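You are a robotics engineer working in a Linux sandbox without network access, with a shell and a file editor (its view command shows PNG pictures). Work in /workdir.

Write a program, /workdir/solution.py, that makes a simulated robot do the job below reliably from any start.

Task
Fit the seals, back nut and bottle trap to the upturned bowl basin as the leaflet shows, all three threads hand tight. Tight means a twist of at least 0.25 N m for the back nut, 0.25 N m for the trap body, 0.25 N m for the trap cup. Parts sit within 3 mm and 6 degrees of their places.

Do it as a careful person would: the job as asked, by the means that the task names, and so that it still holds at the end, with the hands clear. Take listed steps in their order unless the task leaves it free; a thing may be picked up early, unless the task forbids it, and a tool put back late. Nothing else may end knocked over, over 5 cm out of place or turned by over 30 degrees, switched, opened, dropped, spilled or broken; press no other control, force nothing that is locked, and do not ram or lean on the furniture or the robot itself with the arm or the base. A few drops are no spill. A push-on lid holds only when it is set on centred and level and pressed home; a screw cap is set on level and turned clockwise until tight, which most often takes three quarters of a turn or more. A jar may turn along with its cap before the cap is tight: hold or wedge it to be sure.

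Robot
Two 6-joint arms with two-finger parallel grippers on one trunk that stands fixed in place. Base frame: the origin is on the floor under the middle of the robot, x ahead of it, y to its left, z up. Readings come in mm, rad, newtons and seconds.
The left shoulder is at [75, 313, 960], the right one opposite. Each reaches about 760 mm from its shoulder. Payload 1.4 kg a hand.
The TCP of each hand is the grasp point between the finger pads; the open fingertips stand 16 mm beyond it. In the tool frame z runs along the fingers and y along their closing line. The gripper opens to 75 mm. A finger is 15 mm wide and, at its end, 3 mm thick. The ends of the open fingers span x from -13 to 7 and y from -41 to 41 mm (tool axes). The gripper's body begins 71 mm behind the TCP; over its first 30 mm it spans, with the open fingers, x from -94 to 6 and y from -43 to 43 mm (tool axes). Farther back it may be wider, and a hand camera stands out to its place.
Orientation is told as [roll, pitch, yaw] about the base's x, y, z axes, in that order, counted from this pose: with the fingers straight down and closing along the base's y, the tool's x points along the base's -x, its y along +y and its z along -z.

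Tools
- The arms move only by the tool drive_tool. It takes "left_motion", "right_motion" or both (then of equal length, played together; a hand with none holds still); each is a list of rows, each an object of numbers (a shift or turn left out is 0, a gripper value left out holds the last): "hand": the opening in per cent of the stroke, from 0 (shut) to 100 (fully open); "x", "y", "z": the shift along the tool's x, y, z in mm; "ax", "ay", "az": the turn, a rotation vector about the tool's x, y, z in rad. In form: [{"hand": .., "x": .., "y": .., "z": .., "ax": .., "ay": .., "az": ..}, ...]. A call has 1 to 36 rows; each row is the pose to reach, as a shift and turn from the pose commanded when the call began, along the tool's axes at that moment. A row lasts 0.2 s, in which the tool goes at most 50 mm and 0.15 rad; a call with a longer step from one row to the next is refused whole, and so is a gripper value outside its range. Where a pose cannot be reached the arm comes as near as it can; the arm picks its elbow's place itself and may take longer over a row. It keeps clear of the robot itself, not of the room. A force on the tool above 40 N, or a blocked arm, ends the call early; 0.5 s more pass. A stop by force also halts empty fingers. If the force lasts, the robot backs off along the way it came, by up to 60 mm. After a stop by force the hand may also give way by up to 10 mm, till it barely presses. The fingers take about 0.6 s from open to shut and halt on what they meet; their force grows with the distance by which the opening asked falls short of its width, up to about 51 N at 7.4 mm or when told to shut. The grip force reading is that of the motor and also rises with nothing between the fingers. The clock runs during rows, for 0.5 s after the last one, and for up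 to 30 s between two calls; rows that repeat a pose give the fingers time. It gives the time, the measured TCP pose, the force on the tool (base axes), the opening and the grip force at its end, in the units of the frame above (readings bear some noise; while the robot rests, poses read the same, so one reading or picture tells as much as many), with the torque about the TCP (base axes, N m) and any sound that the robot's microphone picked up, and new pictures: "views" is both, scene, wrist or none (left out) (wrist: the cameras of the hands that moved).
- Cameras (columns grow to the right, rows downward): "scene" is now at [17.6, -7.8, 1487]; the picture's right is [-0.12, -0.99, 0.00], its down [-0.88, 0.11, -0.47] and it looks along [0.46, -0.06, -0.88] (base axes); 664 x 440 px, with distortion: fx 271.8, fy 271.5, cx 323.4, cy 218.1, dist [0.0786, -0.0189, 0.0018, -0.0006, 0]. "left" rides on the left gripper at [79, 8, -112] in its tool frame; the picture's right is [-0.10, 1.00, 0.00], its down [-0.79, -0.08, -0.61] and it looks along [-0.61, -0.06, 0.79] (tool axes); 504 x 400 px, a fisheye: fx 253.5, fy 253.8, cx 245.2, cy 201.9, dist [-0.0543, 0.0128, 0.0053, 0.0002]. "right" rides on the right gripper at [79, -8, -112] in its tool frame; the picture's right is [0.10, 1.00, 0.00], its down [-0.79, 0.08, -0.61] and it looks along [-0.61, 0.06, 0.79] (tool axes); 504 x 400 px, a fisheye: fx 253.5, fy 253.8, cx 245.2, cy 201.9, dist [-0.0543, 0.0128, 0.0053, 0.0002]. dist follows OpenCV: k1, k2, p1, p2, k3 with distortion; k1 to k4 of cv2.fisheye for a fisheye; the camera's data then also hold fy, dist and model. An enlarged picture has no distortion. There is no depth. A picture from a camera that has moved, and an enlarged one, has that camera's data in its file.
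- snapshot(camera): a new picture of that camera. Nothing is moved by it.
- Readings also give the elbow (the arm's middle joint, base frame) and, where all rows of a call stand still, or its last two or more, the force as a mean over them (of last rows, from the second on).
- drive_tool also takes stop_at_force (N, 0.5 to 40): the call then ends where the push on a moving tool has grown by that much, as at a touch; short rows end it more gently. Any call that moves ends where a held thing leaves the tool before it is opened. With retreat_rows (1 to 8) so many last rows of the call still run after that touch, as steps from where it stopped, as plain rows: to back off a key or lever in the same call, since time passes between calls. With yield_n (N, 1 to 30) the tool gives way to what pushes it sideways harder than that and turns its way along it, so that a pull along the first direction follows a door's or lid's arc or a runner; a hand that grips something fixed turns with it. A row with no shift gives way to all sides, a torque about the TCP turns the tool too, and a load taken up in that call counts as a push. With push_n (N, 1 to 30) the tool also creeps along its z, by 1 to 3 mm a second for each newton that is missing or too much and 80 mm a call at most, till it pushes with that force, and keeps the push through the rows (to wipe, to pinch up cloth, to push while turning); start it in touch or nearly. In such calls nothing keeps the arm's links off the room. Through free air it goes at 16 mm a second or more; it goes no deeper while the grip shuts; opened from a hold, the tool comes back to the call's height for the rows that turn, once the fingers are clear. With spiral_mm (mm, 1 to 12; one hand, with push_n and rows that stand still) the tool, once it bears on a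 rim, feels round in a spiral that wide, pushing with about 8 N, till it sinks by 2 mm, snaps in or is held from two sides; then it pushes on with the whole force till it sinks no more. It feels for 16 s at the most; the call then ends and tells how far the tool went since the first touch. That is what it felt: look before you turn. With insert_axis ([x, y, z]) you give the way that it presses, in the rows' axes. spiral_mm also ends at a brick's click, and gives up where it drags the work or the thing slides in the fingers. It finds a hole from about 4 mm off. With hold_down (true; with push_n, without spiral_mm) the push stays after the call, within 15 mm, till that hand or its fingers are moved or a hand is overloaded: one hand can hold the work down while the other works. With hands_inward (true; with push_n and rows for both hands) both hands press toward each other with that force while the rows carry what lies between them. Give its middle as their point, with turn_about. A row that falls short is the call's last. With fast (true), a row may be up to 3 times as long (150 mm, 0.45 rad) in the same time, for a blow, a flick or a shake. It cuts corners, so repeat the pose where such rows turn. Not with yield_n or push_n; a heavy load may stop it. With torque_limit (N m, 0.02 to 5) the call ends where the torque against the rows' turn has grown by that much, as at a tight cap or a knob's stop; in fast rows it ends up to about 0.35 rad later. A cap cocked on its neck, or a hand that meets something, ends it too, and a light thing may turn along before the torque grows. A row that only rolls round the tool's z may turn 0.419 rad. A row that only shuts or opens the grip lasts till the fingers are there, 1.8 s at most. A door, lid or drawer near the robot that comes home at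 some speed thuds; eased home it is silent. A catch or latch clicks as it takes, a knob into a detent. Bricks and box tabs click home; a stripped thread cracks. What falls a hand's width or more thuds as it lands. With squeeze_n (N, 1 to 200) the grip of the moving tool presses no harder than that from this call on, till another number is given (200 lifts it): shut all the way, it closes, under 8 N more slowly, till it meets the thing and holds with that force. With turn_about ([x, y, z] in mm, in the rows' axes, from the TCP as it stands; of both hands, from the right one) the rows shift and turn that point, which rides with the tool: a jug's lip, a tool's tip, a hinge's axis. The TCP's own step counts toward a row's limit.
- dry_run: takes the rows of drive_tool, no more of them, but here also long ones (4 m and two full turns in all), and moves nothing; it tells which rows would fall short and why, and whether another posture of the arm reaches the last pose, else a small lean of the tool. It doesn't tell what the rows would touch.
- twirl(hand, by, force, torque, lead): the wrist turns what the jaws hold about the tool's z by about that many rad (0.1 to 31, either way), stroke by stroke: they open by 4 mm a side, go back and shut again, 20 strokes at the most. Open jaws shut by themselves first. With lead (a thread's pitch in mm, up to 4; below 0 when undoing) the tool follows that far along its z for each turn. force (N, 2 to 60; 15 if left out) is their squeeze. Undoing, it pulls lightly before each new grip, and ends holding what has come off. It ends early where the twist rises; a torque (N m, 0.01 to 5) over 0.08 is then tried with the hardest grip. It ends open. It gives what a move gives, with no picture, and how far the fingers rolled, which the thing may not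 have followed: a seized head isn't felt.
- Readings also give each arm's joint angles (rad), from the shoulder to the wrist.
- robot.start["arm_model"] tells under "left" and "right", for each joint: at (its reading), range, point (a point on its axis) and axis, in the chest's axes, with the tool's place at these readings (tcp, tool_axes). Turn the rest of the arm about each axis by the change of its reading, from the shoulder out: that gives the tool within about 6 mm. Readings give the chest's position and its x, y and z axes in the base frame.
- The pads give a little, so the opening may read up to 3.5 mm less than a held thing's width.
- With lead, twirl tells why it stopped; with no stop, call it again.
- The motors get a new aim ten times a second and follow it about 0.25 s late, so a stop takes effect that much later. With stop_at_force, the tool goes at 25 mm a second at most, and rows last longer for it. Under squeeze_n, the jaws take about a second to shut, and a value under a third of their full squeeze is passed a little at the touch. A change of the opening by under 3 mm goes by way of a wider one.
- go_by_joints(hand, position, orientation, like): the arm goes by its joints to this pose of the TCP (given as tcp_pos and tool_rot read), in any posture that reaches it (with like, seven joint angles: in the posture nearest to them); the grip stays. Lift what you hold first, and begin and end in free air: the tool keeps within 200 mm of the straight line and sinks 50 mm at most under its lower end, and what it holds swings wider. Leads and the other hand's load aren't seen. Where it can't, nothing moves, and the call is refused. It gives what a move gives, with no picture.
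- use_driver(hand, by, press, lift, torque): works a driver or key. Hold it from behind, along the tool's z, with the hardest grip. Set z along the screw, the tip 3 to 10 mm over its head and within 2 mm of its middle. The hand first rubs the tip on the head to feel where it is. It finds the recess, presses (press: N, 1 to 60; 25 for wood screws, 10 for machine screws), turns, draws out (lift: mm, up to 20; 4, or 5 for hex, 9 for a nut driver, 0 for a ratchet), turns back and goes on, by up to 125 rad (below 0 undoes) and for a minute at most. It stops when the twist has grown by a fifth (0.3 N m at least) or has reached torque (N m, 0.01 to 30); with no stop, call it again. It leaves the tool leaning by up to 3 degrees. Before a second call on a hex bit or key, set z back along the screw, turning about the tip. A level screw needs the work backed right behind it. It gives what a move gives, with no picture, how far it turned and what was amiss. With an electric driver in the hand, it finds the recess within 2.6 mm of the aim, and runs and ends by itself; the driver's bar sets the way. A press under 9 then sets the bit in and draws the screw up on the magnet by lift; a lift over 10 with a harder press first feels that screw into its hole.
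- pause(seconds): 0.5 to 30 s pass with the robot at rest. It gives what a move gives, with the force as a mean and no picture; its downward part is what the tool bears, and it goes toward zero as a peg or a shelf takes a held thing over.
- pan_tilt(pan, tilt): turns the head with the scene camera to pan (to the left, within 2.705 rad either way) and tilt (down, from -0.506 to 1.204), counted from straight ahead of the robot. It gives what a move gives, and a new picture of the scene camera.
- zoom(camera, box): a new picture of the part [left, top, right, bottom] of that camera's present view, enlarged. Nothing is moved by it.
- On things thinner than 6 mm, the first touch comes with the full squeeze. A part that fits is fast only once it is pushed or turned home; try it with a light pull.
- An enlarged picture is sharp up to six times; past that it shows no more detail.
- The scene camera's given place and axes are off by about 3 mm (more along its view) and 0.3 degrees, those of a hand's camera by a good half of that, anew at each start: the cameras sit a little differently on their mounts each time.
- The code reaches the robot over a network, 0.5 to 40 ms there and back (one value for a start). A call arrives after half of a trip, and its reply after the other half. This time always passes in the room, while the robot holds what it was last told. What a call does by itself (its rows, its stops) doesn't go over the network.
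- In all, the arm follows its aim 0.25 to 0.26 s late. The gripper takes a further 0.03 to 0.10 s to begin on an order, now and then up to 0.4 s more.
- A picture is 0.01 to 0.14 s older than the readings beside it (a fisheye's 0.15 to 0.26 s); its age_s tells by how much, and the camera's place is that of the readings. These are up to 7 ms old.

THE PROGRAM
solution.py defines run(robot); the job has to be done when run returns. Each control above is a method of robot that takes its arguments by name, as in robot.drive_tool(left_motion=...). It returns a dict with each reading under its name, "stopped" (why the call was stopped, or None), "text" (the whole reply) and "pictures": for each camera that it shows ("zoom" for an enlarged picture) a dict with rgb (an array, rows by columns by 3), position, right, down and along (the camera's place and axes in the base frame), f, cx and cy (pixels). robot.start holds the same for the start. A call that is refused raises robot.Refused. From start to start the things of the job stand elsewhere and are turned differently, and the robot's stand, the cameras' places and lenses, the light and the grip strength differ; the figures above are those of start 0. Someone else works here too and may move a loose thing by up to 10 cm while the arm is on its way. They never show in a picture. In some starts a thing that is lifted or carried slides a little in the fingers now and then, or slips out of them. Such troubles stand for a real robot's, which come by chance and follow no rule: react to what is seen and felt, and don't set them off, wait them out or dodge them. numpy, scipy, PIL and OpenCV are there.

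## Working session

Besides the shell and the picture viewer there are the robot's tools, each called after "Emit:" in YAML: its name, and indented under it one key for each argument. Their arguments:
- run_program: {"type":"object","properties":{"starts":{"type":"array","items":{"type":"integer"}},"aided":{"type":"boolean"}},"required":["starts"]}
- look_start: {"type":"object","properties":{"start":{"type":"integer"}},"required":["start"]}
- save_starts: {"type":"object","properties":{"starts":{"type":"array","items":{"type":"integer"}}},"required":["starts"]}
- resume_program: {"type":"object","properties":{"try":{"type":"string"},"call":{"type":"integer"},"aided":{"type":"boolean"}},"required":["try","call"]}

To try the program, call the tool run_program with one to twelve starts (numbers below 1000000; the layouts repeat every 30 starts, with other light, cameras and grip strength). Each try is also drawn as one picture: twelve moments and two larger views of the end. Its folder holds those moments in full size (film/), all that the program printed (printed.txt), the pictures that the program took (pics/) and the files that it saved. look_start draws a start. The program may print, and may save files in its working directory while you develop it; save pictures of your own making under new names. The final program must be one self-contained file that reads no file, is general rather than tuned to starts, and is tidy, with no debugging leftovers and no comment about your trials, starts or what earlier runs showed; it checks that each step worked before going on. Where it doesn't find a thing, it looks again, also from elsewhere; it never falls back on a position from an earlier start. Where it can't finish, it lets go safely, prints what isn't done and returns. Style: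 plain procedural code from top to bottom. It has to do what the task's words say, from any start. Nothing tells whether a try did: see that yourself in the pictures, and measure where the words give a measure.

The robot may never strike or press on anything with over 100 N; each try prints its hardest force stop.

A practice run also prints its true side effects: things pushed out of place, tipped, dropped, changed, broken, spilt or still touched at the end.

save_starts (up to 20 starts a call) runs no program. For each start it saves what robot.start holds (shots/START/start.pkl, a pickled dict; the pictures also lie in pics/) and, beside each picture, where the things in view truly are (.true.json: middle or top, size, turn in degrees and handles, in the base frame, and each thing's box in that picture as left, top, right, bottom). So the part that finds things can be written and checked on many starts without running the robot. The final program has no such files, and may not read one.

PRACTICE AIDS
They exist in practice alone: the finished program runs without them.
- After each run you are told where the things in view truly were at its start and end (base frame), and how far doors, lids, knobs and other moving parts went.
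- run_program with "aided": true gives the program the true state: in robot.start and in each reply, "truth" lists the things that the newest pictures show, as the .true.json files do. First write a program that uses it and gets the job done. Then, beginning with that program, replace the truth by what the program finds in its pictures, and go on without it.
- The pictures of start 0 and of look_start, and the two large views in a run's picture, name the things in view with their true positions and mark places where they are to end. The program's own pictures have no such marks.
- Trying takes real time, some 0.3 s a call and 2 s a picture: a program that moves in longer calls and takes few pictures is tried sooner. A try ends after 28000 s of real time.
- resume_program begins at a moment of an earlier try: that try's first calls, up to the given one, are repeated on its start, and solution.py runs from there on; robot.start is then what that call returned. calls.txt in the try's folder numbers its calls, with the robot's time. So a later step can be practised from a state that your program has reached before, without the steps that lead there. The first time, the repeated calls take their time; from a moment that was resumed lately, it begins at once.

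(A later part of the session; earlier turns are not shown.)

```bash
cd /workdir/dev; cat p3_vision.py p4_arm.py p5_motion.py
```

```text
# ---------------------------------------------------------------- seeing a known shape

def camera_pose(picture):
    axes = np.array([picture["right"], picture["down"], picture["along"]], float).T
    return frame(picture["position"], turn(*turn_vector(axes)))


def project(picture, points):
    """Pixels of points; the small distortion of a wide picture is left out."""
    local = apply(inverse(camera_pose(picture)), points)
    across = length(local[..., :2])[..., None] + 1e-9
    if picture.get("model") == "fisheye":
        spread = np.arctan2(across, local[..., 2:]) / across
    else:
        spread = 1 / np.maximum(local[..., 2:], 1.0)
    return local[..., :2] * spread * picture["f"] + [picture["cx"], picture["cy"]]


def in_solid(shape, local):
    """Whether points, given in a shape's own axes, lie in its material."""
    if "opening" in shape:
        x, y, z = local[..., 0], abs(local[..., 1]) - shape["opening"] / 2, local[..., 2]
        back = np.interp(z, FINGER[:, 0], FINGER[:, 1])
        thick = np.interp(z, FINGER[:, 0], FINGER[:, 2])
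        finger = (z < 18) & (x < 9.5) & (x > back - 3) & (y > -2) & (y < thick + 2.5)
        return finger | ((z < -58) & (x < 8) & (y < 30))
    section = shape["section"]
    row = np.clip((local[..., 2] * 5 + 2).astype(int), 0, section.shape[0] - 1)
    column = np.minimum((np.hypot(local[..., 0], local[..., 1]) * 5).astype(int), section.shape[1] - 1)
    inside = section[row, column]
    if shape["flats"]:
        for angle in (0, 60 * DEG, 120 * DEG):
            reach = abs(local[..., 0] * math.cos(angle) + local[..., 1] * math.sin(angle))
            inside = inside & (reach < shape["flats"] - 0.3)
    return inside


def blocked(things, points, directions):
    """Whether the ray from each point runs into one of the things (pairs of shape and pose)."""
    steps = np.r_[np.arange(0.8, 30, 1.2), np.arange(30, 130, 3.0)]
    rays = np.float32(points[:, None] + directions[:, None] * steps[:, None])
    hit = np.zeros(len(points), bool)
    for shape, pose in things if len(points) else ():
        hit |= in_solid(shape, cv2.transform(rays, inverse(pose)[:3])).any(1)
    return hit


def shape_edges(shape, eye):
    """Points on the edges of a shape seen from eye: place, tangent, outward side, weight.

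    The outward side is zero on a crease, where both faces are turned to the eye.
    """
    points, tangents, first, second, weights = shape["creases"]
    sight = eye - points
    first_seen, second_seen = (first * sight).sum(1) > 0, (second * sight).sum(1) > 0
    outward = (first + second) * (first_seen != second_seen)[:, None]
    seen = np.where(weights > 0, first_seen | second_seen, first_seen != second_seen)
    rows = [np.c_[points, tangents, outward, abs(weights)][seen]]
    r, z, normal_r, normal_z, weight = shape["flanks"].T
    cosine = (r * normal_r - normal_z * (eye[2] - z)) / (normal_r * math.hypot(eye[0], eye[1]) + 1e-9)
    for side in (-1, 1):
        angle = math.atan2(eye[1], eye[0]) + side * np.arccos(np.clip(cosine, -1, 1))
        points = np.c_[r * np.cos(angle), r * np.sin(angle), z]
        normals = np.c_[normal_r * np.cos(angle), normal_r * np.sin(angle), normal_z]
        rows.append(np.c_[points, unit(np.cross(normals, eye - points)), normals, weight][abs(cosine) < 1])
    return np.vstack(rows)


def contour(picture, group, pose, blockers=()):
    """The visible edges of a rigid group (pairs of shape and placing), in the group's axes.

    Where a coloured shape stands against another colour, its edge carries that tint.
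    """
    eye = np.array(picture["position"], float)
    things = [(shape, pose @ placing) for shape, placing in group] + list(blockers)
    height, width = picture["rgb"].shape[:2]
    rows = []
    for shape, placing in group:
        place = pose @ placing
        edges = shape_edges(shape, apply(inverse(place), eye))
        points = apply(place, edges[:, :3])
        pixels = project(picture, points)
        keep = ((pixels > 4) & (pixels < [width - 5, height - 5])).all(1)
        keep[keep] = ~blocked(things, points[keep], unit(eye - points[keep]))
        edges, points = edges[keep], points[keep]
        alike = [thing for thing in things if thing[0]["tint"] == shape["tint"]]
        tinted = edges[:, 6:9].any(1) & ~blocked(alike, points, unit(points - eye))
        weights = edges[:, 9] * np.where(tinted | (shape["tint"] == "plain"), 1.0, 0.4)
        tint = np.where(tinted, list(TINTS).index(shape["tint"]), 0)
        axes = placing[:3, :3].T
        rows.append(np.c_[apply(placing, edges[:, :3]), edges[:, 3:6] @ axes, edges[:, 6:9] @ axes, weights, tint])
    return np.vstack(rows)


def edge_pixels(picture, edges, pose):
    """Pixels of the edges and their normals in the picture, pointing out of the shape."""
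    points = apply(pose, edges[:, :3])
    tangents, outward = edges[:, 3:6] @ pose[:3, :3].T, edges[:, 6:9] @ pose[:3, :3].T
    across = unit(np.cross(tangents, points - picture["position"]))
    across *= np.where((across * outward).sum(1) < 0, -1, 1)[:, None]
    pixels, ahead, aside = project(picture, np.array([points, points + 0.1 * tangents, points + 0.1 * across]))
    normals = unit((ahead - pixels)[:, ::-1] * [1, -1])
    return pixels, normals * np.where((normals * (aside - pixels)).sum(1) < 0, -1, 1)[:, None]


def edge_fields(rgb, blur, tints):
    """For each tint, a field whose product with an edge's key is near 1 on such an edge."""
    colour = np.log(cv2.GaussianBlur(rgb.astype(np.float32), (0, 0), blur) + 15)
    slopes = [cv2.Sobel(colour, -1, 1, 0, scale=blur / 3.2), cv2.Sobel(colour, -1, 0, 1, scale=blur / 3.2)]
    fields = np.zeros((len(TINTS),) + rgb.shape[:2] + (2,), np.float32)
    for index, mix in enumerate(TINTS.values()):
        if index in tints and index:
            gx, gy = (slope @ np.float32(mix) for slope in slopes)
            fields[index] = np.dstack([gx, gy]) / -np.sqrt(gx * gx + gy * gy + 0.07 ** 2)[..., None]
        elif index in tints:
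            gx, gy = (cv2.transform(slope, 2.5 * np.eye(3) - 0.5) for slope in slopes)
            xx, yy, xy = (product @ np.full(3, 1 / 3, np.float32) for product in (gx * gx, gy * gy, gx * gy))
            fields[0] = np.dstack([xx - yy, 2 * xy]) / (xx + yy + 0.05 ** 2)[..., None]
    return fields


def edge_keys(edges, normals):
    x, y = normals[..., 0], normals[..., 1]
    doubled = np.stack([x * x - y * y, 2 * x * y], -1)
    return np.where(edges[:, 10:] > 0, normals, doubled) * edges[:, 9:10] / edges[:, 9].sum()


def search(picture, edges, pose, spread, slant, spin, depths=True):
    """The likeliest poses on a grid of shifts, distances, leans and spins around a guess."""
    camera = camera_pose(picture)
    middle = apply(pose, edges[:, :3].mean(0))
    sight = middle - camera[:3, 3]
    per_mm = picture["f"] / (sight @ camera[:3, 2])
    shrink = min(1.0, 1.25 / per_mm)
    small = cv2.resize(picture["rgb"], None, fx=shrink, fy=shrink, interpolation=cv2.INTER_AREA)
    reach = int(spread * per_mm * shrink) + 1
    edges = edges[::len(edges) // 160 + 1]
    fields = edge_fields(small, 1.0, set(edges[:, 10]))
    fields = np.pad(fields, ((0, 0), (reach, reach), (reach, reach), (0, 0)))
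    windows = np.lib.stride_tricks.sliding_window_view(fields, (2 * reach + 1,) * 2, axis=(1, 2))
    shifts = np.arange(-reach, reach + 1)
    remoteness = (shifts[:, None] ** 2 + shifts ** 2) / reach ** 2
    count = round(spread / (0.03 * length(sight))) * depths
    leans = [(0, 0)]
    if slant > 1.5 * DEG:
        for size in np.linspace(0, slant, int(slant / (4 * DEG)) + 2)[1:]:
            around = np.linspace(0, 2 * math.pi, 7 + 6 * int(size / (5 * DEG)))[:-1]
            leans += [(size * math.cos(a), size * math.sin(a)) for a in around]
    found = []
    for depth in np.linspace(-spread, spread, 2 * count + 1) if count else [0]:
        for lean_x, lean_y in leans:
            for angle in np.arange(-(spin // (7.5 * DEG)), spin // (7.5 * DEG) + 1) * 7.5 * DEG:
                rotation = turn(lean_x, lean_y) @ pose[:3, :3] @ turn(z=angle)
                trial = frame(middle + depth * unit(sight) - rotation @ edges[:, :3].mean(0), rotation)
                pixels, normals = edge_pixels(picture, edges, trial)
                u, v = np.clip((pixels + 0.5) * shrink, 0, np.array(small.shape[1::-1]) - 1).astype(int).T
                keys = edge_keys(edges, normals).astype(np.float32)
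                scores = np.tensordot(keys, windows[edges[:, 10].astype(int), v, u], 2) - 0.03 * remoteness
                row, column = np.unravel_index(scores.argmax(), scores.shape)
                scale = (1 + depth / length(sight)) / (per_mm * shrink)
                trial[:3, 3] += camera[:3, :2] @ [shifts[column], shifts[row]] * scale
                found.append((scores.max(), trial))
    found.sort(key=lambda entry: -entry[0])
    best = []
    for _, trial in found:
        if len(best) < 5 and all(length(gap(trial, other) * [1, 1, 1, 50, 50, 50]) > 4.5 for other in best):
            best.append(trial)
    return best


def measure_edges(smooth, edges, pixels, normals, window):
    """How far along its normal each edge lies in the picture, and how clear it is (0 to 1)."""
    offsets = np.arange(-window - 1.5, window + 1.6, 0.5)
    along = normals[:, ::-1] * [1, -1]
    profile = 0
    for aside in (-1.5, 0, 1.5):
        spots = ((pixels + aside * along)[:, None] + normals[:, None] * offsets[:, None]).astype(np.float32)
        profile = profile + cv2.remap(smooth, spots, None, cv2.INTER_CUBIC, borderMode=cv2.BORDER_REPLICATE) / 3
    profile = np.maximum(profile, 0) + 15
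    change = (profile[:, 4:] - profile[:, :-4]) / profile.mean((1, 2))[:, None, None]
    offsets = offsets[2:-2]
    strength = length(cv2.transform(change, 2 * np.eye(3) - 1 / 3))
    mixes = np.array(list(TINTS.values()), float)[edges[:, 10].astype(int)]
    fall = np.einsum("noc,nc->no", np.log(profile[:, :-4] / profile[:, 4:]), mixes)
    clarity = np.where(edges[:, 10:] > 0, np.clip(fall / (abs(fall) + 0.05), 0, 1), strength / (strength + 0.05))
    peak = (strength[:, 1:-1] >= strength[:, :-2]) & (strength[:, 1:-1] > strength[:, 2:])
    merit = peak * (clarity ** 2)[:, 1:-1] * np.exp(-0.7 * (offsets[1:-1] / window) ** 2)
    rows, best = np.arange(len(edges)), merit.argmax(1) + 1
    before, top, after = strength[rows, best - 1], strength[rows, best], strength[rows, best + 1]
    fine = np.clip(0.25 * (after - before) / (2 * top - before - after + 1e-9), -0.25, 0.25)
    return offsets[best] + fine, clarity[rows, best] * (merit.max(1) > 0)


def refine(picture, group, pose, guess, doubt, blockers):
    """Pull a pose onto the picture's edges; doubt is how far each of its six terms may leave guess."""
    smooth = cv2.GaussianBlur(picture["rgb"].astype(np.float32), (0, 0), 0.8)
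    per_mm = picture["f"] / length(pose[:3, 3] - picture["position"])
    deltas = np.diag([0.1, 0.1, 0.1, 0.002, 0.002, 0.002])
    for stage, window in enumerate((2.5, 1.8, 1.3, 1.0, 0.8, 0.6, 0.5, 0.4)):
        window = max(1.5, window * per_mm)
        if stage in (0, 4):
            edges = contour(picture, group, pose, blockers)
        if len(edges) < 25:
            return pose, 0.0, np.zeros((6, 6))
        pixels, normals = edge_pixels(picture, edges, pose)
        offsets, clarity = measure_edges(smooth, edges, pixels, normals, window)
        moved = project(picture, np.array([apply(nudged(pose, delta), edges[:, :3]) for delta in deltas]))
        slopes = ((moved - pixels) * normals).sum(2).T / deltas.diagonal()
        step = np.zeros(6)
        for _ in range(4):
            misses = offsets - slopes @ step
            weights = edges[:, 9] * clarity / (1 + (misses / (0.3 * window)) ** 2)
            firmness = slopes.T @ (slopes * weights[:, None]) / 4
            pull = slopes.T @ (weights * offsets) / 4 + gap(pose, guess) / doubt ** 2
            step = np.linalg.solve(firmness + np.diag(doubt ** -2), pull)
        pose = nudged(pose, step)
    hits = np.minimum(1, clarity / 0.6) / (1 + (misses / max(0.8, 0.25 * per_mm)) ** 4)
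    return pose, np.average(hits, weights=edges[:, 9]), firmness


def locate(picture, group, guess, spread, slant, blockers=(), spin=0.0):
    """Find a group within spread (mm), slant and spin (rad) of a guess.

    Gives its pose, the share of its edges that the picture bears out, and the firmness
    (inverse covariance) of the pose.
    """
    edges = contour(picture, group, guess, blockers)
    if len(edges) < 25:
        return guess, 0.0, np.zeros((6, 6))
    doubt = np.array([spread, spread, spread, slant, slant, max(spin, 0.02)])
    trials = search(picture, edges, guess, spread, slant, spin)
    return max((refine(picture, group, trial, guess, doubt, blockers) for trial in trials), key=lambda fit: fit[1])


# ---------------------------------------------------------------- the arms

ARM_FOOT = {"left": np.array([60.0, 300.0, 960.0]), "right": np.array([60.0, -300.0, 960.0])}
SHOULDER, UPPER_ARM, FOREARM, WRIST, HAND = 20.0, 264.0, np.array([245.0, 0, 60]), 74.0, np.array([44.0, 0, 166.3])
JOINT_LOW = np.array([-2.58, -1.53, 0.03, -1.53, 0.03, -2.05])
JOINT_HIGH = np.array([2.58, 2.05, 3.05, 1.53, 3.10, 2.05])
FINGERS_DOWN = np.diag([-1.0, 1.0, -1.0])
LINK_MASS = np.array([0.0, 1.2, 0.9, 0.45, 0.35, 0.75])
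MEAN_TORQUES = np.array([0.0, 9.5, 4.7, 0.5, 0.0, 0.0])


def chain(hand, joints):
    """The tool's pose, and a point and an axis for each of the six joints."""
    a = turn(z=joints[0])
    b = a @ turn(y=joints[1])
    c = b @ turn(y=joints[2] - math.pi / 2)
    d = c @ turn(y=joints[3] - math.pi / 2)
    tool = d @ turn(x=math.pi / 2 - joints[4]) @ turn(z=-joints[5]) @ FINGERS_DOWN
    points = np.cumsum([ARM_FOOT[hand], a[:, 0] * SHOULDER, b[:, 2] * UPPER_ARM, c @ FOREARM,
                        -d[:, 2] * WRIST, np.zeros(3)], 0)
    axes = np.array([UP, a[:, 1], a[:, 1], a[:, 1], -d[:, 0], tool[:, 2]])
    return frame(points[5] + tool @ HAND, tool), points, axes


def joints_for(hand, pose):
    """Joint angles for a tool pose, and the room (mm) left to the arm's reach and joint limits."""
    wrist = apply(pose, -HAND) - ARM_FOOT[hand]
    base = math.atan2(wrist[1], wrist[0])
    rest = turn(z=-base) @ pose[:3, :3] @ FINGERS_DOWN
    pitch = math.atan2(rest[0, 2], rest[2, 2])
    out = math.hypot(wrist[0], wrist[1]) + WRIST * math.sin(pitch) - SHOULDER
    up = wrist[2] + WRIST * math.cos(pitch)
    lower = length(FOREARM)
    room = UPPER_ARM + lower - math.hypot(out, up)
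    span = min(max(math.hypot(out, up), 20), UPPER_ARM + lower - 0.01)
    shoulder = math.atan2(out, up) - math.acos((UPPER_ARM ** 2 + span ** 2 - lower ** 2) / (2 * UPPER_ARM * span))
    elbow = (math.pi + math.atan2(FOREARM[2], FOREARM[0])
             - math.acos((UPPER_ARM ** 2 + lower ** 2 - span ** 2) / (2 * UPPER_ARM * lower)))
    joints = np.array([base, shoulder, elbow, pitch - shoulder - elbow + math.pi,
                       math.acos(min(1.0, max(-1.0, -rest[1, 2]))), -math.atan2(rest[1, 0], rest[1, 1])])
    return joints, min(room, 100 * min((joints - JOINT_LOW).min(), (JOINT_HIGH - joints).min()))


def weight_torques(tool, points, axes):
    """The torque (N m) that the links' weight puts on each joint."""
    middles = np.vstack([(points[:5] + points[1:]) / 2, apply(tool, (-38, 0, -95))])
    levers = np.triu(np.ones((6, 6)))[:, :, None] * (middles - points[:, None])
    return (np.cross(np.einsum("jkc,k->jc", levers, LINK_MASS), -UP * 0.00981) * axes).sum(1)


# ---------------------------------------------------------------- moving an arm

# The play between each motor and its link, and the lead of the aim that takes it up.
PLAY = np.array([0.14, 0.0, 0.0, 0.05, 0.14, 0.12]) * DEG
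PLAY_LEAD = np.array([0.15, 1.0, 1.0, 0.8, 0.45, 0.5]) * DEG
FRICTION_LAG = np.array([[-0.38, -1.3, -1.05, -0.8, -0.7, -0.65], [0.38, 1.25, 0.8, 0.8, 0.7, 0.65]]) * DEG
STIFFNESS = np.array([80.0, 80.0, 80.0, 10.0, 10.0, 10.0])
# Doubts about an arm: joint zeros, joint sag per N m, the foot's place.
ARM_DOUBT = np.r_[np.array([1.0, 1.5, 1.8, 2.0, 1.4, 1.8, 0, 0.15, 0.5, 1.0, 0.7, 0]) * DEG, 5, 5, 6]


def new_arm(robot, hand):
    """All that is known of one arm; terms correct its readings and are learnt as it looks."""
    rotation = Rotation.from_euler("xyz", robot.start[hand + "_tool_rot"]).as_matrix() @ FINGERS_DOWN
    tool = frame(robot.start[hand + "_tcp_pos"], rotation)
    lens = robot.start["pictures"][hand]
    joints = joints_for(hand, tool)[0]
    arm = {"robot": robot, "hand": hand, "lens": lens, "mount": inverse(tool) @ camera_pose(lens),
           "aim": joints, "read": joints, "slack": np.zeros(6), "lag": FRICTION_LAG.copy(),
           "terms": np.zeros(15), "doubt": np.diag(ARM_DOUBT ** 2), "adrift": True}
    take_readings(arm, robot.start)
    return arm


def take_readings(arm, reply):
    read = np.delete(np.array(reply[arm["hand"] + "_joint angles"], float), 2)
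    if arm["hand"] == "left":
        read = read * [-1, 1, 1, 1, -1, -1] + [0, 0, 0, 0, math.pi, 0]
    arm["slack"] = -PLAY * np.clip((arm["aim"] - read) / PLAY_LEAD, -1, 1)
    arm["read"], arm["opening"] = read, reply[arm["hand"] + "_gripper_width"]
    arm["reply"] = reply


def bend(arm, joints, terms):
    """How far the joints truly stand from their readings."""
    return terms[:6] + terms[6:12] * (weight_torques(*chain(arm["hand"], joints)) - MEAN_TORQUES)


def joints_now(arm, terms=None):
    return arm["read"] + arm["slack"] + bend(arm, arm["read"], arm["terms"] if terms is None else terms)


def tool_now(arm, terms=None):
    terms = arm["terms"] if terms is None else terms
    return frame(terms[12:15]) @ chain(arm["hand"], joints_now(arm, terms))[0]


def camera_now(arm, terms=None):
    return tool_now(arm, terms) @ arm["mount"]


def joints_at(arm, pose):
    return joints_for(arm["hand"], frame(-arm["terms"][12:15]) @ pose)[0]


def anchor_aim(arm):
    """Give the arm an absolute aim where it stands, as rows only count from the last one."""
    tool = chain(arm["hand"], arm["read"])[0]
    angles = Rotation.from_matrix(tool[:3, :3] @ FINGERS_DOWN).as_euler("xyz")
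    arm["aim"] = arm["read"]
    try:
        take_readings(arm, arm["robot"].go_by_joints(hand=arm["hand"], position=tool[:3, 3].tolist(),
                                                     orientation=angles.tolist()))
        arm["adrift"] = False
    except arm["robot"].Refused:
        pass


def send(arm, aims, grip=None, **options):
    """Play a list of joint aims as rows; gives the reason if the robot stopped early."""
    poses, last = [], arm["aim"]
    for aim in aims:
        step = gap(chain(arm["hand"], last)[0], chain(arm["hand"], aim)[0])
        count = int(max(length(step[:3]) / 42, length(step[3:]) / 0.13, abs(aim - last).max() / 0.2)) + 1
        poses += list(np.linspace(last, np.clip(aim, JOINT_LOW, JOINT_HIGH), count + 1)[1:])
        last = aim
    for first in range(0, len(poses), 36):
        back, rows = inverse(chain(arm["hand"], arm["aim"])[0]), []
        for aim in poses[first:first + 36]:
            step = gap(np.eye(4), back @ chain(arm["hand"], aim)[0])
            rows.append(dict(zip(("x", "y", "z", "ax", "ay", "az"), step.tolist())))
            if grip is not None:
                rows[-1]["hand"] = min(100.0, grip / 0.75)
        reply = arm["robot"].drive_tool(**{arm["hand"] + "_motion": rows}, **options)
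        arm["aim"] = aim
        take_readings(arm, reply)
        if reply["stopped"]:
            arm["aim"], arm["adrift"] = arm["read"], True
            return reply["stopped"]
    return None


def resting(arm, aim, place):
    """The aim taken back so near to the joints' place that friction holds them still."""
    middle = place + arm["lag"].mean(0)
    return np.clip(aim, middle + 0.4 * FRICTION_LAG[0], middle + 0.4 * FRICTION_LAG[1])


def push_lead(arm, joints, force, twist=0.0):
    """The lead of the aim that makes the fingertips press down with a force (N) and twist clockwise (N m)."""
    tool, points, axes = chain(arm["hand"], joints)
    return ((np.cross(apply(tool, (0, 0, 10)) - points, -UP * force / 1000) - UP * twist) * axes).sum(1) / STIFFNESS


def drive(arm, path, grip=None, hold=2, free=True, press=0.0, **options):
    """Run through true joint angles, leading each joint by the lag that its friction causes.

    A free move ends at rest, and learns the lags from where it ends.
    """
    place, aims, ways = joints_now(arm), [], np.zeros(6)
    still = resting(arm, arm["aim"], arm["read"])
    for joints in path:
        moving = abs(joints - place) > 0.12 * DEG
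        ways = np.where(moving, np.sign(joints - place), ways)
        lead = np.where(ways > 0, arm["lag"][1], arm["lag"][0])
        if not aims:
            aims.append(np.where(moving, arm["read"] + lead, still))
        place = np.where(moving, joints, place)
        motors = np.where(ways != 0, place - bend(arm, place, arm["terms"]) + ways * PLAY, arm["read"])
        aims.append(np.where(ways != 0, motors + lead, still) + push_lead(arm, place, press))
    stopped = send(arm, aims + aims[-1:] * hold + [resting(arm, aims[-1], motors)] * free, grip, **options)
    if free and not stopped:
        arm["lag"] += 0.2 * np.clip(place - joints_now(arm), -0.6 * DEG, 0.6 * DEG) * [ways < 0, ways > 0]
        arm["lag"] = np.clip(arm["lag"], 1.5 * FRICTION_LAG.min(0) * [[1], [-0.3]], 1.5 * FRICTION_LAG.max(0) * [[-0.3], [1]])
    return stopped


def relax(arm):
    """Take the strain out of an arm, so that it stays put when it lets go."""
    send(arm, [resting(arm, arm["aim"], arm["read"])] * 2)


def line(arm, end, pace=25.0, start=None):
    """Joint angles along the straight line to a tool pose, at most pace (mm) apart."""
    start = tool_now(arm) if start is None else start
    step = gap(start, end)
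    count = int(max(length(step[:3]) / pace, length(step[3:]) / (0.005 * pace))) + 1
    return [joints_at(arm, nudged(start, step * share)) for share in np.linspace(0, 1, count + 1)[1:]]


def settle(arm, pose, tolerance=0.7, point=(0, 0, 8)):
    """Edge a point of the tool onto its place in a pose by short pulses, mostly of the wrist."""
    weights = np.array([1, 1, 0.5, 30, 30, 15])
    reluctance = np.diag([400, 170, 130, 25, 25, 60])
    least = np.array([0.15, 0.07, 0.07, 0.06, 0.06, 0.25]) * DEG
    extra = np.zeros((2, 6))
    for _ in range(10):
        now = tool_now(arm)
        miss = gap(now @ frame(point), pose @ frame(point)) * weights
        _, points, axes = chain(arm["hand"], joints_now(arm))
        slopes = np.c_[np.cross(axes, apply(now, point) - points), axes].T * weights[:, None]
        used = np.ones(6, bool)
        for _ in range(3):
            step = np.linalg.lstsq(np.vstack([slopes * used, reluctance]), np.r_[miss, np.zeros(6)], rcond=None)[0]
            used &= abs(step) > least
        if not used.any() or max(length(miss[:3]), length(miss[3:])) < tolerance:
            break
        step, side, before = step * used, np.array([step < 0, step > 0]) & used, joints_now(arm)
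        motors = arm["read"] + (arm["slack"] + step + np.sign(step) * PLAY) * used
        aim = np.where(used, motors + ((arm["lag"] + extra) * side).sum(0), arm["aim"])
        if send(arm, [aim] * (2 if abs(step).max() < 0.25 * DEG else 3) + [resting(arm, aim, motors)]):
            break
        share = (joints_now(arm) - before) / np.where(used, step, 1)
        extra += side * np.sign(step) * np.select([share < 0.4, share > 1.5], [0.15 * DEG, -0.15 * DEG])


def hand_picture(arm, middle, radius):
    """An enlarged picture of a place from the hand camera, which it shows where it is believed to be."""
    camera = camera_now(arm)
    placed = {"position": camera[:3, 3], "right": camera[:3, 0], "down": camera[:3, 1], "along": camera[:3, 2]}
    lens = {**arm["lens"], **placed}
    half = lens["f"] * math.atan(radius / length(middle - camera[:3, 3]))
    size = np.array(lens["rgb"].shape[1::-1])
    centre = np.clip(project(lens, middle), half, size - half)
    reply = arm["robot"].zoom(camera=arm["hand"], box=np.r_[centre - half, centre + half].tolist())
    return {**reply["pictures"]["zoom"], **placed}


def learn(arm, seen, firmness, anchor, noise):
    """Correct an arm's terms by the sight of a level thing known to stand within noise (mm) of anchor.

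    Gives the thing's pose as the corrected arm sees it.
    """
    local = inverse(camera_now(arm)) @ seen

    def error(terms):
        pose = camera_now(arm, terms) @ local
        return np.r_[pose[:3, 3] - anchor, -pose[1, 2], pose[0, 2]]

    blur = np.linalg.inv(firmness + np.diag([0.01, 0.01, 0.01, 30, 30, 30]))[:5, :5]
    blur += np.diag([noise, noise, noise, 0.3 * DEG, 0.3 * DEG]) ** 2
    miss = error(arm["terms"])
    slopes = np.array([error(arm["terms"] + 1e-4 * row) - miss for row in np.eye(15)]).T / 1e-4
    gain = arm["doubt"] @ slopes.T @ np.linalg.inv(slopes @ arm["doubt"] @ slopes.T + blur)
    arm["terms"] = arm["terms"] - gain @ miss
    arm["doubt"] = arm["doubt"] - gain @ slopes @ arm["doubt"]
    return camera_now(arm) @ local
```

```bash
cd /workdir/dev; cat p6_survey.py p7_plan.py
```

```text
# ---------------------------------------------------------------- surveying the table

ORDER = ["thick seal", "slip washer", "back nut", "stepped washer", "trap body", "dip tube", "cup seal", "trap cup"]
WASHERS = ["slip washer", "stepped washer", "cup seal"]
BOARD_TOP, RIB_TOP = 9.0, 15.0
ROUGH_TABLE_HEIGHT = 730.0


def on_level(picture, pixels, height):
    """Where the rays through pixels meet the level plane at a height."""
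    camera = camera_pose(picture)
    slopes = (np.asarray(pixels, float) - [picture["cx"], picture["cy"]]) / picture["f"]
    rays = slopes @ camera[:3, :2].T + camera[:3, 2]
    return camera[:3, 3] + rays * (height - camera[2, 3]) / np.minimum(rays[..., 2:], -0.05)


def disc(radius):
    return cv2.getStructuringElement(cv2.MORPH_ELLIPSE, (2 * int(radius) + 1,) * 2)


def opened(mask, radius):
    """The mask without whatever is too narrow for a disc."""
    return cv2.morphologyEx(mask, cv2.MORPH_OPEN, disc(radius))


def largest_patch(mask):
    _, labels, sizes, _ = cv2.connectedComponentsWithStats(np.uint8(mask))
    return np.uint8(labels == 1 + sizes[1:, cv2.CC_STAT_AREA].argmax())


def head_view(robot, pan):
    """An undistorted picture from the head, with masks of the bare table and of large and small things on it."""
    picture = robot.pan_tilt(pan=pan, tilt=1.0)["pictures"]["scene"]
    lens = np.array([[picture["f"], 0, picture["cx"]], [0, picture["fy"], picture["cy"]], [0, 0, 1]])
    rgb = cv2.GaussianBlur(cv2.undistort(picture["rgb"], lens, np.array(picture["dist"], float)), (0, 0), 0.7)
    colour = np.log(rgb + 15.0)
    green = colour[..., 1] - colour[..., 0]
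    table = np.uint8(green > np.percentile(green, [45, 92]) @ [0.55, 0.45])
    outline = cv2.convexHull(cv2.findNonZero(largest_patch(opened(table, 2))))
    top = cv2.fillConvexPoly(np.zeros_like(table), outline, 1)
    even = abs(colour - np.log(cv2.medianBlur(rgb, 35) + 15.0)).max(2) < 0.25
    bare = largest_patch(opened(top & table & even, 1))
    per_mm = picture["f"] / (picture["position"][2] - ROUGH_TABLE_HEIGHT)
    large = opened(top & opened(1 - bare, 55 * per_mm), 30 * per_mm)
    small = cv2.erode(top, disc(3)) & (1 - bare) & (1 - cv2.dilate(large, disc(18 * per_mm)))
    return {**picture, "rgb": rgb, "per_mm": per_mm, "bare": bare, "large": large, "small": small}


def bare_share(view, middle, radius):
    """How much of a level circle on the table is seen to be bare."""
    angles = np.linspace(0, 2 * math.pi, 24, endpoint=False)
    pixels = project(view, middle + radius * np.c_[np.cos(angles), np.sin(angles), 0 * angles])
    columns, rows = np.clip(np.round(pixels), 0, np.array(view["bare"].shape[::-1]) - 1).astype(int).T
    return view["bare"][rows, columns].mean()


def peaks(field, least, apart):
    """Pixels of the highest places in a field, some way apart."""
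    field, found = field.copy(), []
    while field.max() > least and len(found) < 40:
        found.append(cv2.minMaxLoc(field)[3])
        cv2.circle(field, found[-1], int(apart), 0, -1)
    return found


def head_picture(robot, view, middle, radius):
    half = view["f"] * radius / length(middle - view["position"])
    centre = np.clip(project(view, middle), half, np.array(view["bare"].shape[::-1]) - half)
    return robot.zoom(camera="scene", box=np.r_[centre - half, centre + half].tolist())["pictures"]["zoom"]


def cropped(picture, middle, radius):
    """The piece of a picture about a place, or None if it doesn't show all of it."""
    half = picture["f"] * radius / ((middle - picture["position"]) @ picture["along"])
    left, top, right, bottom = (np.tile(project(picture, middle), 2) + [-half, -half, half, half]).astype(int)
    if min(left, top) < 0 or bottom > picture["rgb"].shape[0] or right > picture["rgb"].shape[1]:
        return None
    return {**picture, "rgb": picture["rgb"][top:bottom, left:right], "cx": picture["cx"] - left, "cy": picture["cy"] - top}


def stack_group(world):
    return BASIN + [(SHAPES[name], pose) for name, pose in world["fitted"].items()]


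def find_basin(robot, world, view):
    """The basin is a wide round thing with bare table about it; its size tells the table's height."""
    middles = peaks(cv2.distanceTransform(view["large"], cv2.DIST_L2, 5), 50 * view["per_mm"], 90 * view["per_mm"])
    guesses = [on_level(view, pixel, ROUGH_TABLE_HEIGHT + 25) - UP * 25 for pixel in middles]
    for guess in sorted(guesses, key=lambda place: -bare_share(view, place, 155))[:4]:
        picture = head_picture(robot, view, guess + UP * 40, 160)
        seen, quality, _ = locate(picture, stack_group(world), frame(guess), 70, 0.3 * DEG)
        note('basin',pic=picture,seen=seen,q=quality)
        if quality > 0.45:
            return frame(seen[:3, 3])
    return None


def fit_standing(view, picture, name, middle, table):
    """The likeliest place of a part near the line of sight through middle, and how sure it is."""
    shape = SHAPES[name]
    group, half, spin = [(shape, frame())], UP * shape["height"] / 2, 30 * DEG if shape["flats"] else 0.0
    level = table + RIB_TOP * (name in WASHERS)

    def standing(point):
        return on_level(picture, project(picture, point), level + half[2]) - half

    guess = frame(standing(middle))
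    edges = contour(picture, group, guess)
    if len(edges) < 25:
        return 0.0, guess
    trial = search(picture, edges, guess, 32, 0.0, spin, depths=False)[0]
    trial[:3, 3] = standing(trial[:3, 3] + half)
    seen, quality, _ = refine(picture, group, trial, trial, np.array([9, 9, 1, 0.005, 0.005, spin + 0.001]), ())
    if name not in WASHERS:
        quality *= min(1.0, 0.35 + bare_share(view, seen[:3, 3], 45))
    elif bare_share(view, seen[:3, 3], 38) > 0.6:
        level = table
    return quality, frame(standing(seen[:3, 3] + half), turn(z=heading(seen)))


def find_parts(robot, world, view):
    """Try the shape of each part that is still loose on each small thing, and share the things out."""
    table, names = world["basin"][2, 3], [name for name in ORDER if name not in world["fitted"]]
    fits, pictures = {name: [] for name in names}, []
    for spot in peaks(cv2.GaussianBlur(np.float32(view["small"]), (0, 0), 16 * view["per_mm"]), 0.25, 42 * view["per_mm"]):
        middle = on_level(view, spot, table + 15)
        if min(length(middle - foot) for foot in ARM_FOOT.values()) > 850:
            continue
        picture = next(filter(None, (cropped(picture, middle, 72) for picture in pictures)), None)
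        if picture is None:
            pictures.append(head_picture(robot, view, middle, 170))
            picture = cropped(pictures[-1], middle, 72) or pictures[-1]
        for name in names:
            fits[name].append(fit_standing(view, picture, name, middle, table))
            note('spot',name=name,pic=picture,seen=fits[name][-1][1],q=fits[name][-1][0])
    shares = []
    for order in (names, names[::-1]):
        taken = {}
        for name in order:
            free = [fit for fit in fits[name] if fit[0] > 0.4
                    and all(length(gap(fit[1], other[1])[:2]) > 36 for other in taken.values())]
            if free:
                taken[name] = max(free, key=lambda fit: fit[0])
        shares.append(taken)
    best = max(shares, key=lambda taken: sum(fit[0] for fit in taken.values()))
    note('parts',best=best)
    return {name: fit[1] for name, fit in best.items()}


def map_fixtures(world, view):
    """Cover the robot's own plate, the foot of the leaflet and the washers' board with upright cylinders."""
    table = world["basin"][2, 3]
    rows = [(100.0, y, 55.0, 900.0) for y in np.arange(-360, 361, 60)]
    pixels = np.argwhere(view["large"])[:, ::-1]
    beyond = on_level(view, pixels, table + 25) - apply(world["basin"], UP * 25)
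    pixels = pixels[(length(beyond) > 165) & (length(beyond) < 450) & (beyond[:, 0] > -100)]
    for column in np.unique(pixels[:, 0])[::8]:
        foot = on_level(view, (column, pixels[pixels[:, 0] == column, 1].max()), table)
        rows.append((*(foot + 30 * unit((foot - view["position"]) * [1, 1, 0]))[:2], 30.0, table + 270))
    world["fixtures"] = np.array(rows)
    row = np.array([world["loose"][name][:2, 3] for name in WASHERS
                    if name in world["loose"] and world["loose"][name][2, 3] > table + BOARD_TOP])
    if len(row) == len(WASHERS):
        along = np.linalg.svd(row - row.mean(0))[2]
        world["ribs"] = math.atan2(along[0, 1], along[0, 0])
        world["board"] = np.array([(*(row.mean(0) + [u, v] @ along), 20.0, table + BOARD_TOP)
                                   for u in np.linspace(-102, 102, 9) for v in (-25, 25)])


def survey(robot, world, wanted):
    """Find the basin and the loose parts with the head, turning it until the wanted ones are seen."""
    for pan in (-0.1, 0.25, -0.45):
        view = head_view(robot, pan)
        basin = find_basin(robot, world, view)
        if basin is None:
            continue
        world["basin"], world["view"] = basin, view
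        world["loose"] = find_parts(robot, world, view)
        map_fixtures(world, view)
        note('view',view=view)
        if all(name in world["loose"] for name in wanted):
            return
    raise RuntimeError("the basin or a part is nowhere to be seen")

# ---------------------------------------------------------------- choosing grips

# Width between the fingers, and the height of the fingertips over the part's underside.
GRIPS = {"thick seal": (57, 1.0), "slip washer": (57, -3.0), "back nut": (51, 3.5), "stepped washer": (41, 4.5),
         "trap body": (46, 53.5), "dip tube": (29, 47.0), "cup seal": (55, -3.0), "trap cup": (57, 28.0)}
# Heights over the table: of a part's underside at the mouth that it has to pass and where it comes to rest,
# and the lowest that the fingertips may go there.
FITS = {"thick seal": (114, 74, 75.5), "slip washer": (114, 83, 85), "back nut": (114, 94, 88),
        "stepped washer": (114, 107, 114), "trap body": (118, 113.2, 0), "dip tube": (172, 136.3, 174),
        "cup seal": (172, 155.7, 157.5), "trap cup": (172, 166, 0)}
THREADED = ["back nut", "trap body", "trap cup"]
PITCH, THREAD_LENGTH = 2.3, 6.9
OPEN = 75.0
BEARINGS = np.arange(-150, 151, 10) * DEG
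POSTURES = [(hand, tilt) for hand in ARM_FOOT for tilt in np.arange(17.5, 63, 2.5) * DEG]


def tool_for(point, bearing, tilt):
    """The tool pose whose fingertips reach down to a point, closing level about its vertical."""
    rotation = turn(z=bearing) @ turn(y=-tilt) @ FINGERS_DOWN
    beyond = 6.5 * max(0.0, 1 - abs(tilt) / (45 * DEG)) * turn(z=bearing)[:, 0]
    return frame(np.asarray(point) - rotation @ [7, 0, 16] - beyond, rotation)


def hand_balls(hand, opening=OPEN):
    """Balls (x, y, z, radius) that cover a hand, in tool axes."""
    balls = [(86, 9 if hand == "left" else -9, -122, 20), (45, 0, -125, 20), (-44, 0, -130, 36), (-44, 0, -170, 40)]
    balls += [(x, y, -86, 17) for x in (-80, -44, -8) for y in (-42, 0, 42)]
    for z in (16, 3, -10, -27, -44, -62):
        back, thick = (np.interp(z, FINGER[:, 0], FINGER[:, column]) for column in (1, 2))
        balls += [(x, side * (opening / 2 + thick), z, 0) for x in (7, (7 + back) / 2, back) for side in (-1, 1)]
    return np.array(balls, float)


def stack_top(world):
    return max([TAIL_TOP] + [pose[2, 3] + SHAPES[name]["height"] for name, pose in world["fitted"].items()])


def on_ribs(world, name):
    return name in world["loose"] and world["loose"][name][2, 3] > world["basin"][2, 3] + BOARD_TOP


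def posts(world, without=()):
    """Upright cylinders (x, y, radius, top) that cover what stands on the table."""
    x, y, z = world["basin"][:3, 3]
    rows = [(x, y, r, z + top) for r, top in ((118, 27), (109, 45), (96, 58), (76, 62))]
    if "stack" not in without:
        rows.append((x, y, 44, z + stack_top(world)))
    if not any(on_ribs(world, name) for name in without):
        rows += list(world["board"])
    for name, pose in world["loose"].items():
        if name not in without:
            radius = 40 if name == "trap body" else SHAPES[name]["radius"]
            rows.append((pose[0, 3], pose[1, 3], radius, pose[2, 3] + SHAPES[name]["height"]))
    return np.vstack([rows, world["fixtures"]])


def clearance(world, hand, joints, balls, cylinders):
    """The least distance from an arm to the cylinders, or from more than its fingers to the table."""
    tool, points, _ = chain(hand, joints)
    links = np.vstack([np.linspace(points[2], points[3], 5), points[4]])
    middles, radii = np.vstack([apply(tool, balls[:, :3]), links]), np.append(balls[:, 3], [42] * 6)
    aside = length(middles[:, None, :2] - cylinders[:, :2]) - cylinders[:, 2]
    above = middles[:, 2:] - cylinders[:, 3]
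    apart = np.hypot(np.maximum(aside, 0), np.maximum(above, 0)) + np.minimum(np.maximum(aside, above), 0)
    return min((apart - radii[:, None]).min(), (middles[:, 2] - radii - world["basin"][2, 3] + 6)[radii > 0].min())


def ease(world, hand, points, bearing, tilt, balls, cylinders, ample=35.0):
    """How well an arm can hold its fingertips at these points: 1 with ample room (mm), 0 at its limits."""
    worst = 1.0
    for point in points:
        joints, room = joints_for(hand, tool_for(point, bearing, tilt))
        if room < -4:
            return -1.0
        worst = min(worst, (room - 3) / ample, (clearance(world, hand, joints, balls, cylinders) - 4) / 22)
    return min(worst, worst * (1 - 0.15 * abs(joints[5]) - 0.15 * abs(joints[4] - math.pi / 2)))


def easiest(world, postures, points, without, bearings=BEARINGS, worths=1.0):
    """For each hand and tilt, the best ease of holding the fingertips at the points, and its bearing."""
    balls, cylinders, found = {hand: hand_balls(hand) for hand in ARM_FOOT}, posts(world, without), {}
    for hand, tilt in postures:
        eases = np.array([ease(world, hand, points, bearing, tilt, balls[hand], cylinders) for bearing in bearings])
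        found[hand, tilt] = max(zip(np.minimum(eases, eases * worths), bearings))
    return found


def pick_height(world, name):
    return GRIPS[name][1] if on_ribs(world, name) else max(1.0, GRIPS[name][1])


def ways_to_take(world, name, postures):
    """The nut is taken by its flats, and a washer between the ribs that it lies on."""
    place = world["loose"][name]
    points = [place[:3, 3] + UP * height for height in (pick_height(world, name), SHAPES[name]["height"] + 35)]
    if on_ribs(world, name):
        return easiest(world, postures, points, [name], world["ribs"] + np.add.outer(np.arange(0, 360, 90), [35, 45, 55]).ravel() * DEG)
    if SHAPES[name]["flats"]:
        bearings = heading(place) + np.add.outer(np.arange(30, 360, 60), [-16, -8, 0, 8, 16]).ravel() * DEG
        return easiest(world, postures, points, [name], bearings, np.tile([0.4, 0.7, 1, 0.7, 0.4], 6))
    return easiest(world, postures, points, [name])


def ways_to_fit(world, name):
    heights = max(FITS[name][0], stack_top(world)) + 20, FITS[name][1] + 4
    points = [apply(world["basin"], UP * (height + GRIPS[name][1])) for height in heights]
    return {posture: way for posture, way in easiest(world, POSTURES, points, [name, "stack"]).items() if way[0] > 0}


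def plan_move(world, name, fitting, busy=None):
    """The best way to take a part straight to the stack: ease, hand, tilt and both bearings."""
    plans = [(min(taking, fitting[hand, tilt][0]), hand, tilt, bearing, fitting[hand, tilt][1])
             for (hand, tilt), (taking, bearing) in ways_to_take(world, name, fitting).items()]
    return max(plans, default=(-1.0, None, 0.0, 0.0, 0.0),
               key=lambda plan: min(plan[0], 0.8) * (1 - 0.8 * abs(plan[2] - 30 * DEG) + 0.08 * (plan[1] == busy)))


def free_spots(world, name, near):
    """Places on the bare table with room for a part, the nearest first."""
    cylinders, view = posts(world, [name]), world["view"]
    spots = [np.array([x, y, world["basin"][2, 3]]) for x in range(240, 760, 35) for y in range(-630, 631, 35)]
    spots = [spot for spot in spots if (length(cylinders[:, :2] - spot[:2]) - cylinders[:, 2]).min() > 50
             and min(bare_share(view, spot, radius) for radius in (20, 55)) > 0.9]
    return sorted(spots, key=lambda spot: length(spot - near))


def way_to_set_down(world, name, posture, spot):
    return easiest(world, [posture], [spot + UP * (GRIPS[name][1] + up) for up in (1, 40)], [name])[posture]


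def plan_relay(world, name, fitting):
    """Where to set a part down on the way, so that it can be taken again in a grip that reaches the stack.

    Gives the hand, tilt and bearing to take it by, the spot, and the bearing there.
    """
    takes = ways_to_take(world, name, POSTURES)
    posture = max(takes, key=lambda posture: min(takes[posture][0], 0.8) * (1 - 0.8 * abs(posture[1] - 30 * DEG)))
    plans, few = [], dict(list(fitting.items())[::2])
    for spot in free_spots(world, name, world["basin"][:3, 3] - [60, 0, 0]) if takes[posture][0] > -0.15 else ():
        setting, bearing = way_to_set_down(world, name, posture, spot)
        if setting > min(0.1, takes[posture][0]):
            there = {**world, "loose": {**world["loose"], name: frame(spot, turn(z=bearing + 30 * DEG))}}
            plans.append((min(plan_move(there, name, few)[0], setting + 0.3), -len(plans), spot, bearing))
            if plans[-1][0] > 0.7 or len(plans) > 50:
                break
    if not plans or max(plans)[0] <= 0:
        raise RuntimeError("neither arm can bring it to the basin")
    return (*posture, takes[posture][1], *max(plans)[2:])


def plan_strokes(world, name, busy):
    """The best way to turn a part on the stack: hand, tilt, and the bearings where a stroke begins and ends."""
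    point = apply(world["basin"], UP * (world["fitted"][name][2, 3] + GRIPS[name][1] - 3))
    cylinders, plans = posts(world, [name, "stack"]), []
    for hand, tilt in POSTURES[::2]:
        balls = hand_balls(hand)
        eases = [ease(world, hand, [point], bearing, tilt, balls, cylinders, 70.0) for bearing in BEARINGS]
        for steps in (6, 12) if SHAPES[name]["flats"] else (4, 6, 9, 12):
            plans += [(min(0.6, *eases[index:index + steps + 1]) * (1 + 0.04 * steps - 0.3 * tilt + 0.1 * (hand == busy)),
                       hand, tilt, BEARINGS[index + steps], BEARINGS[index]) for index in range(len(BEARINGS) - steps)]
    if max(plans)[0] <= 0:
        raise RuntimeError("neither arm can turn it")
    return max(plans)[1:]
```

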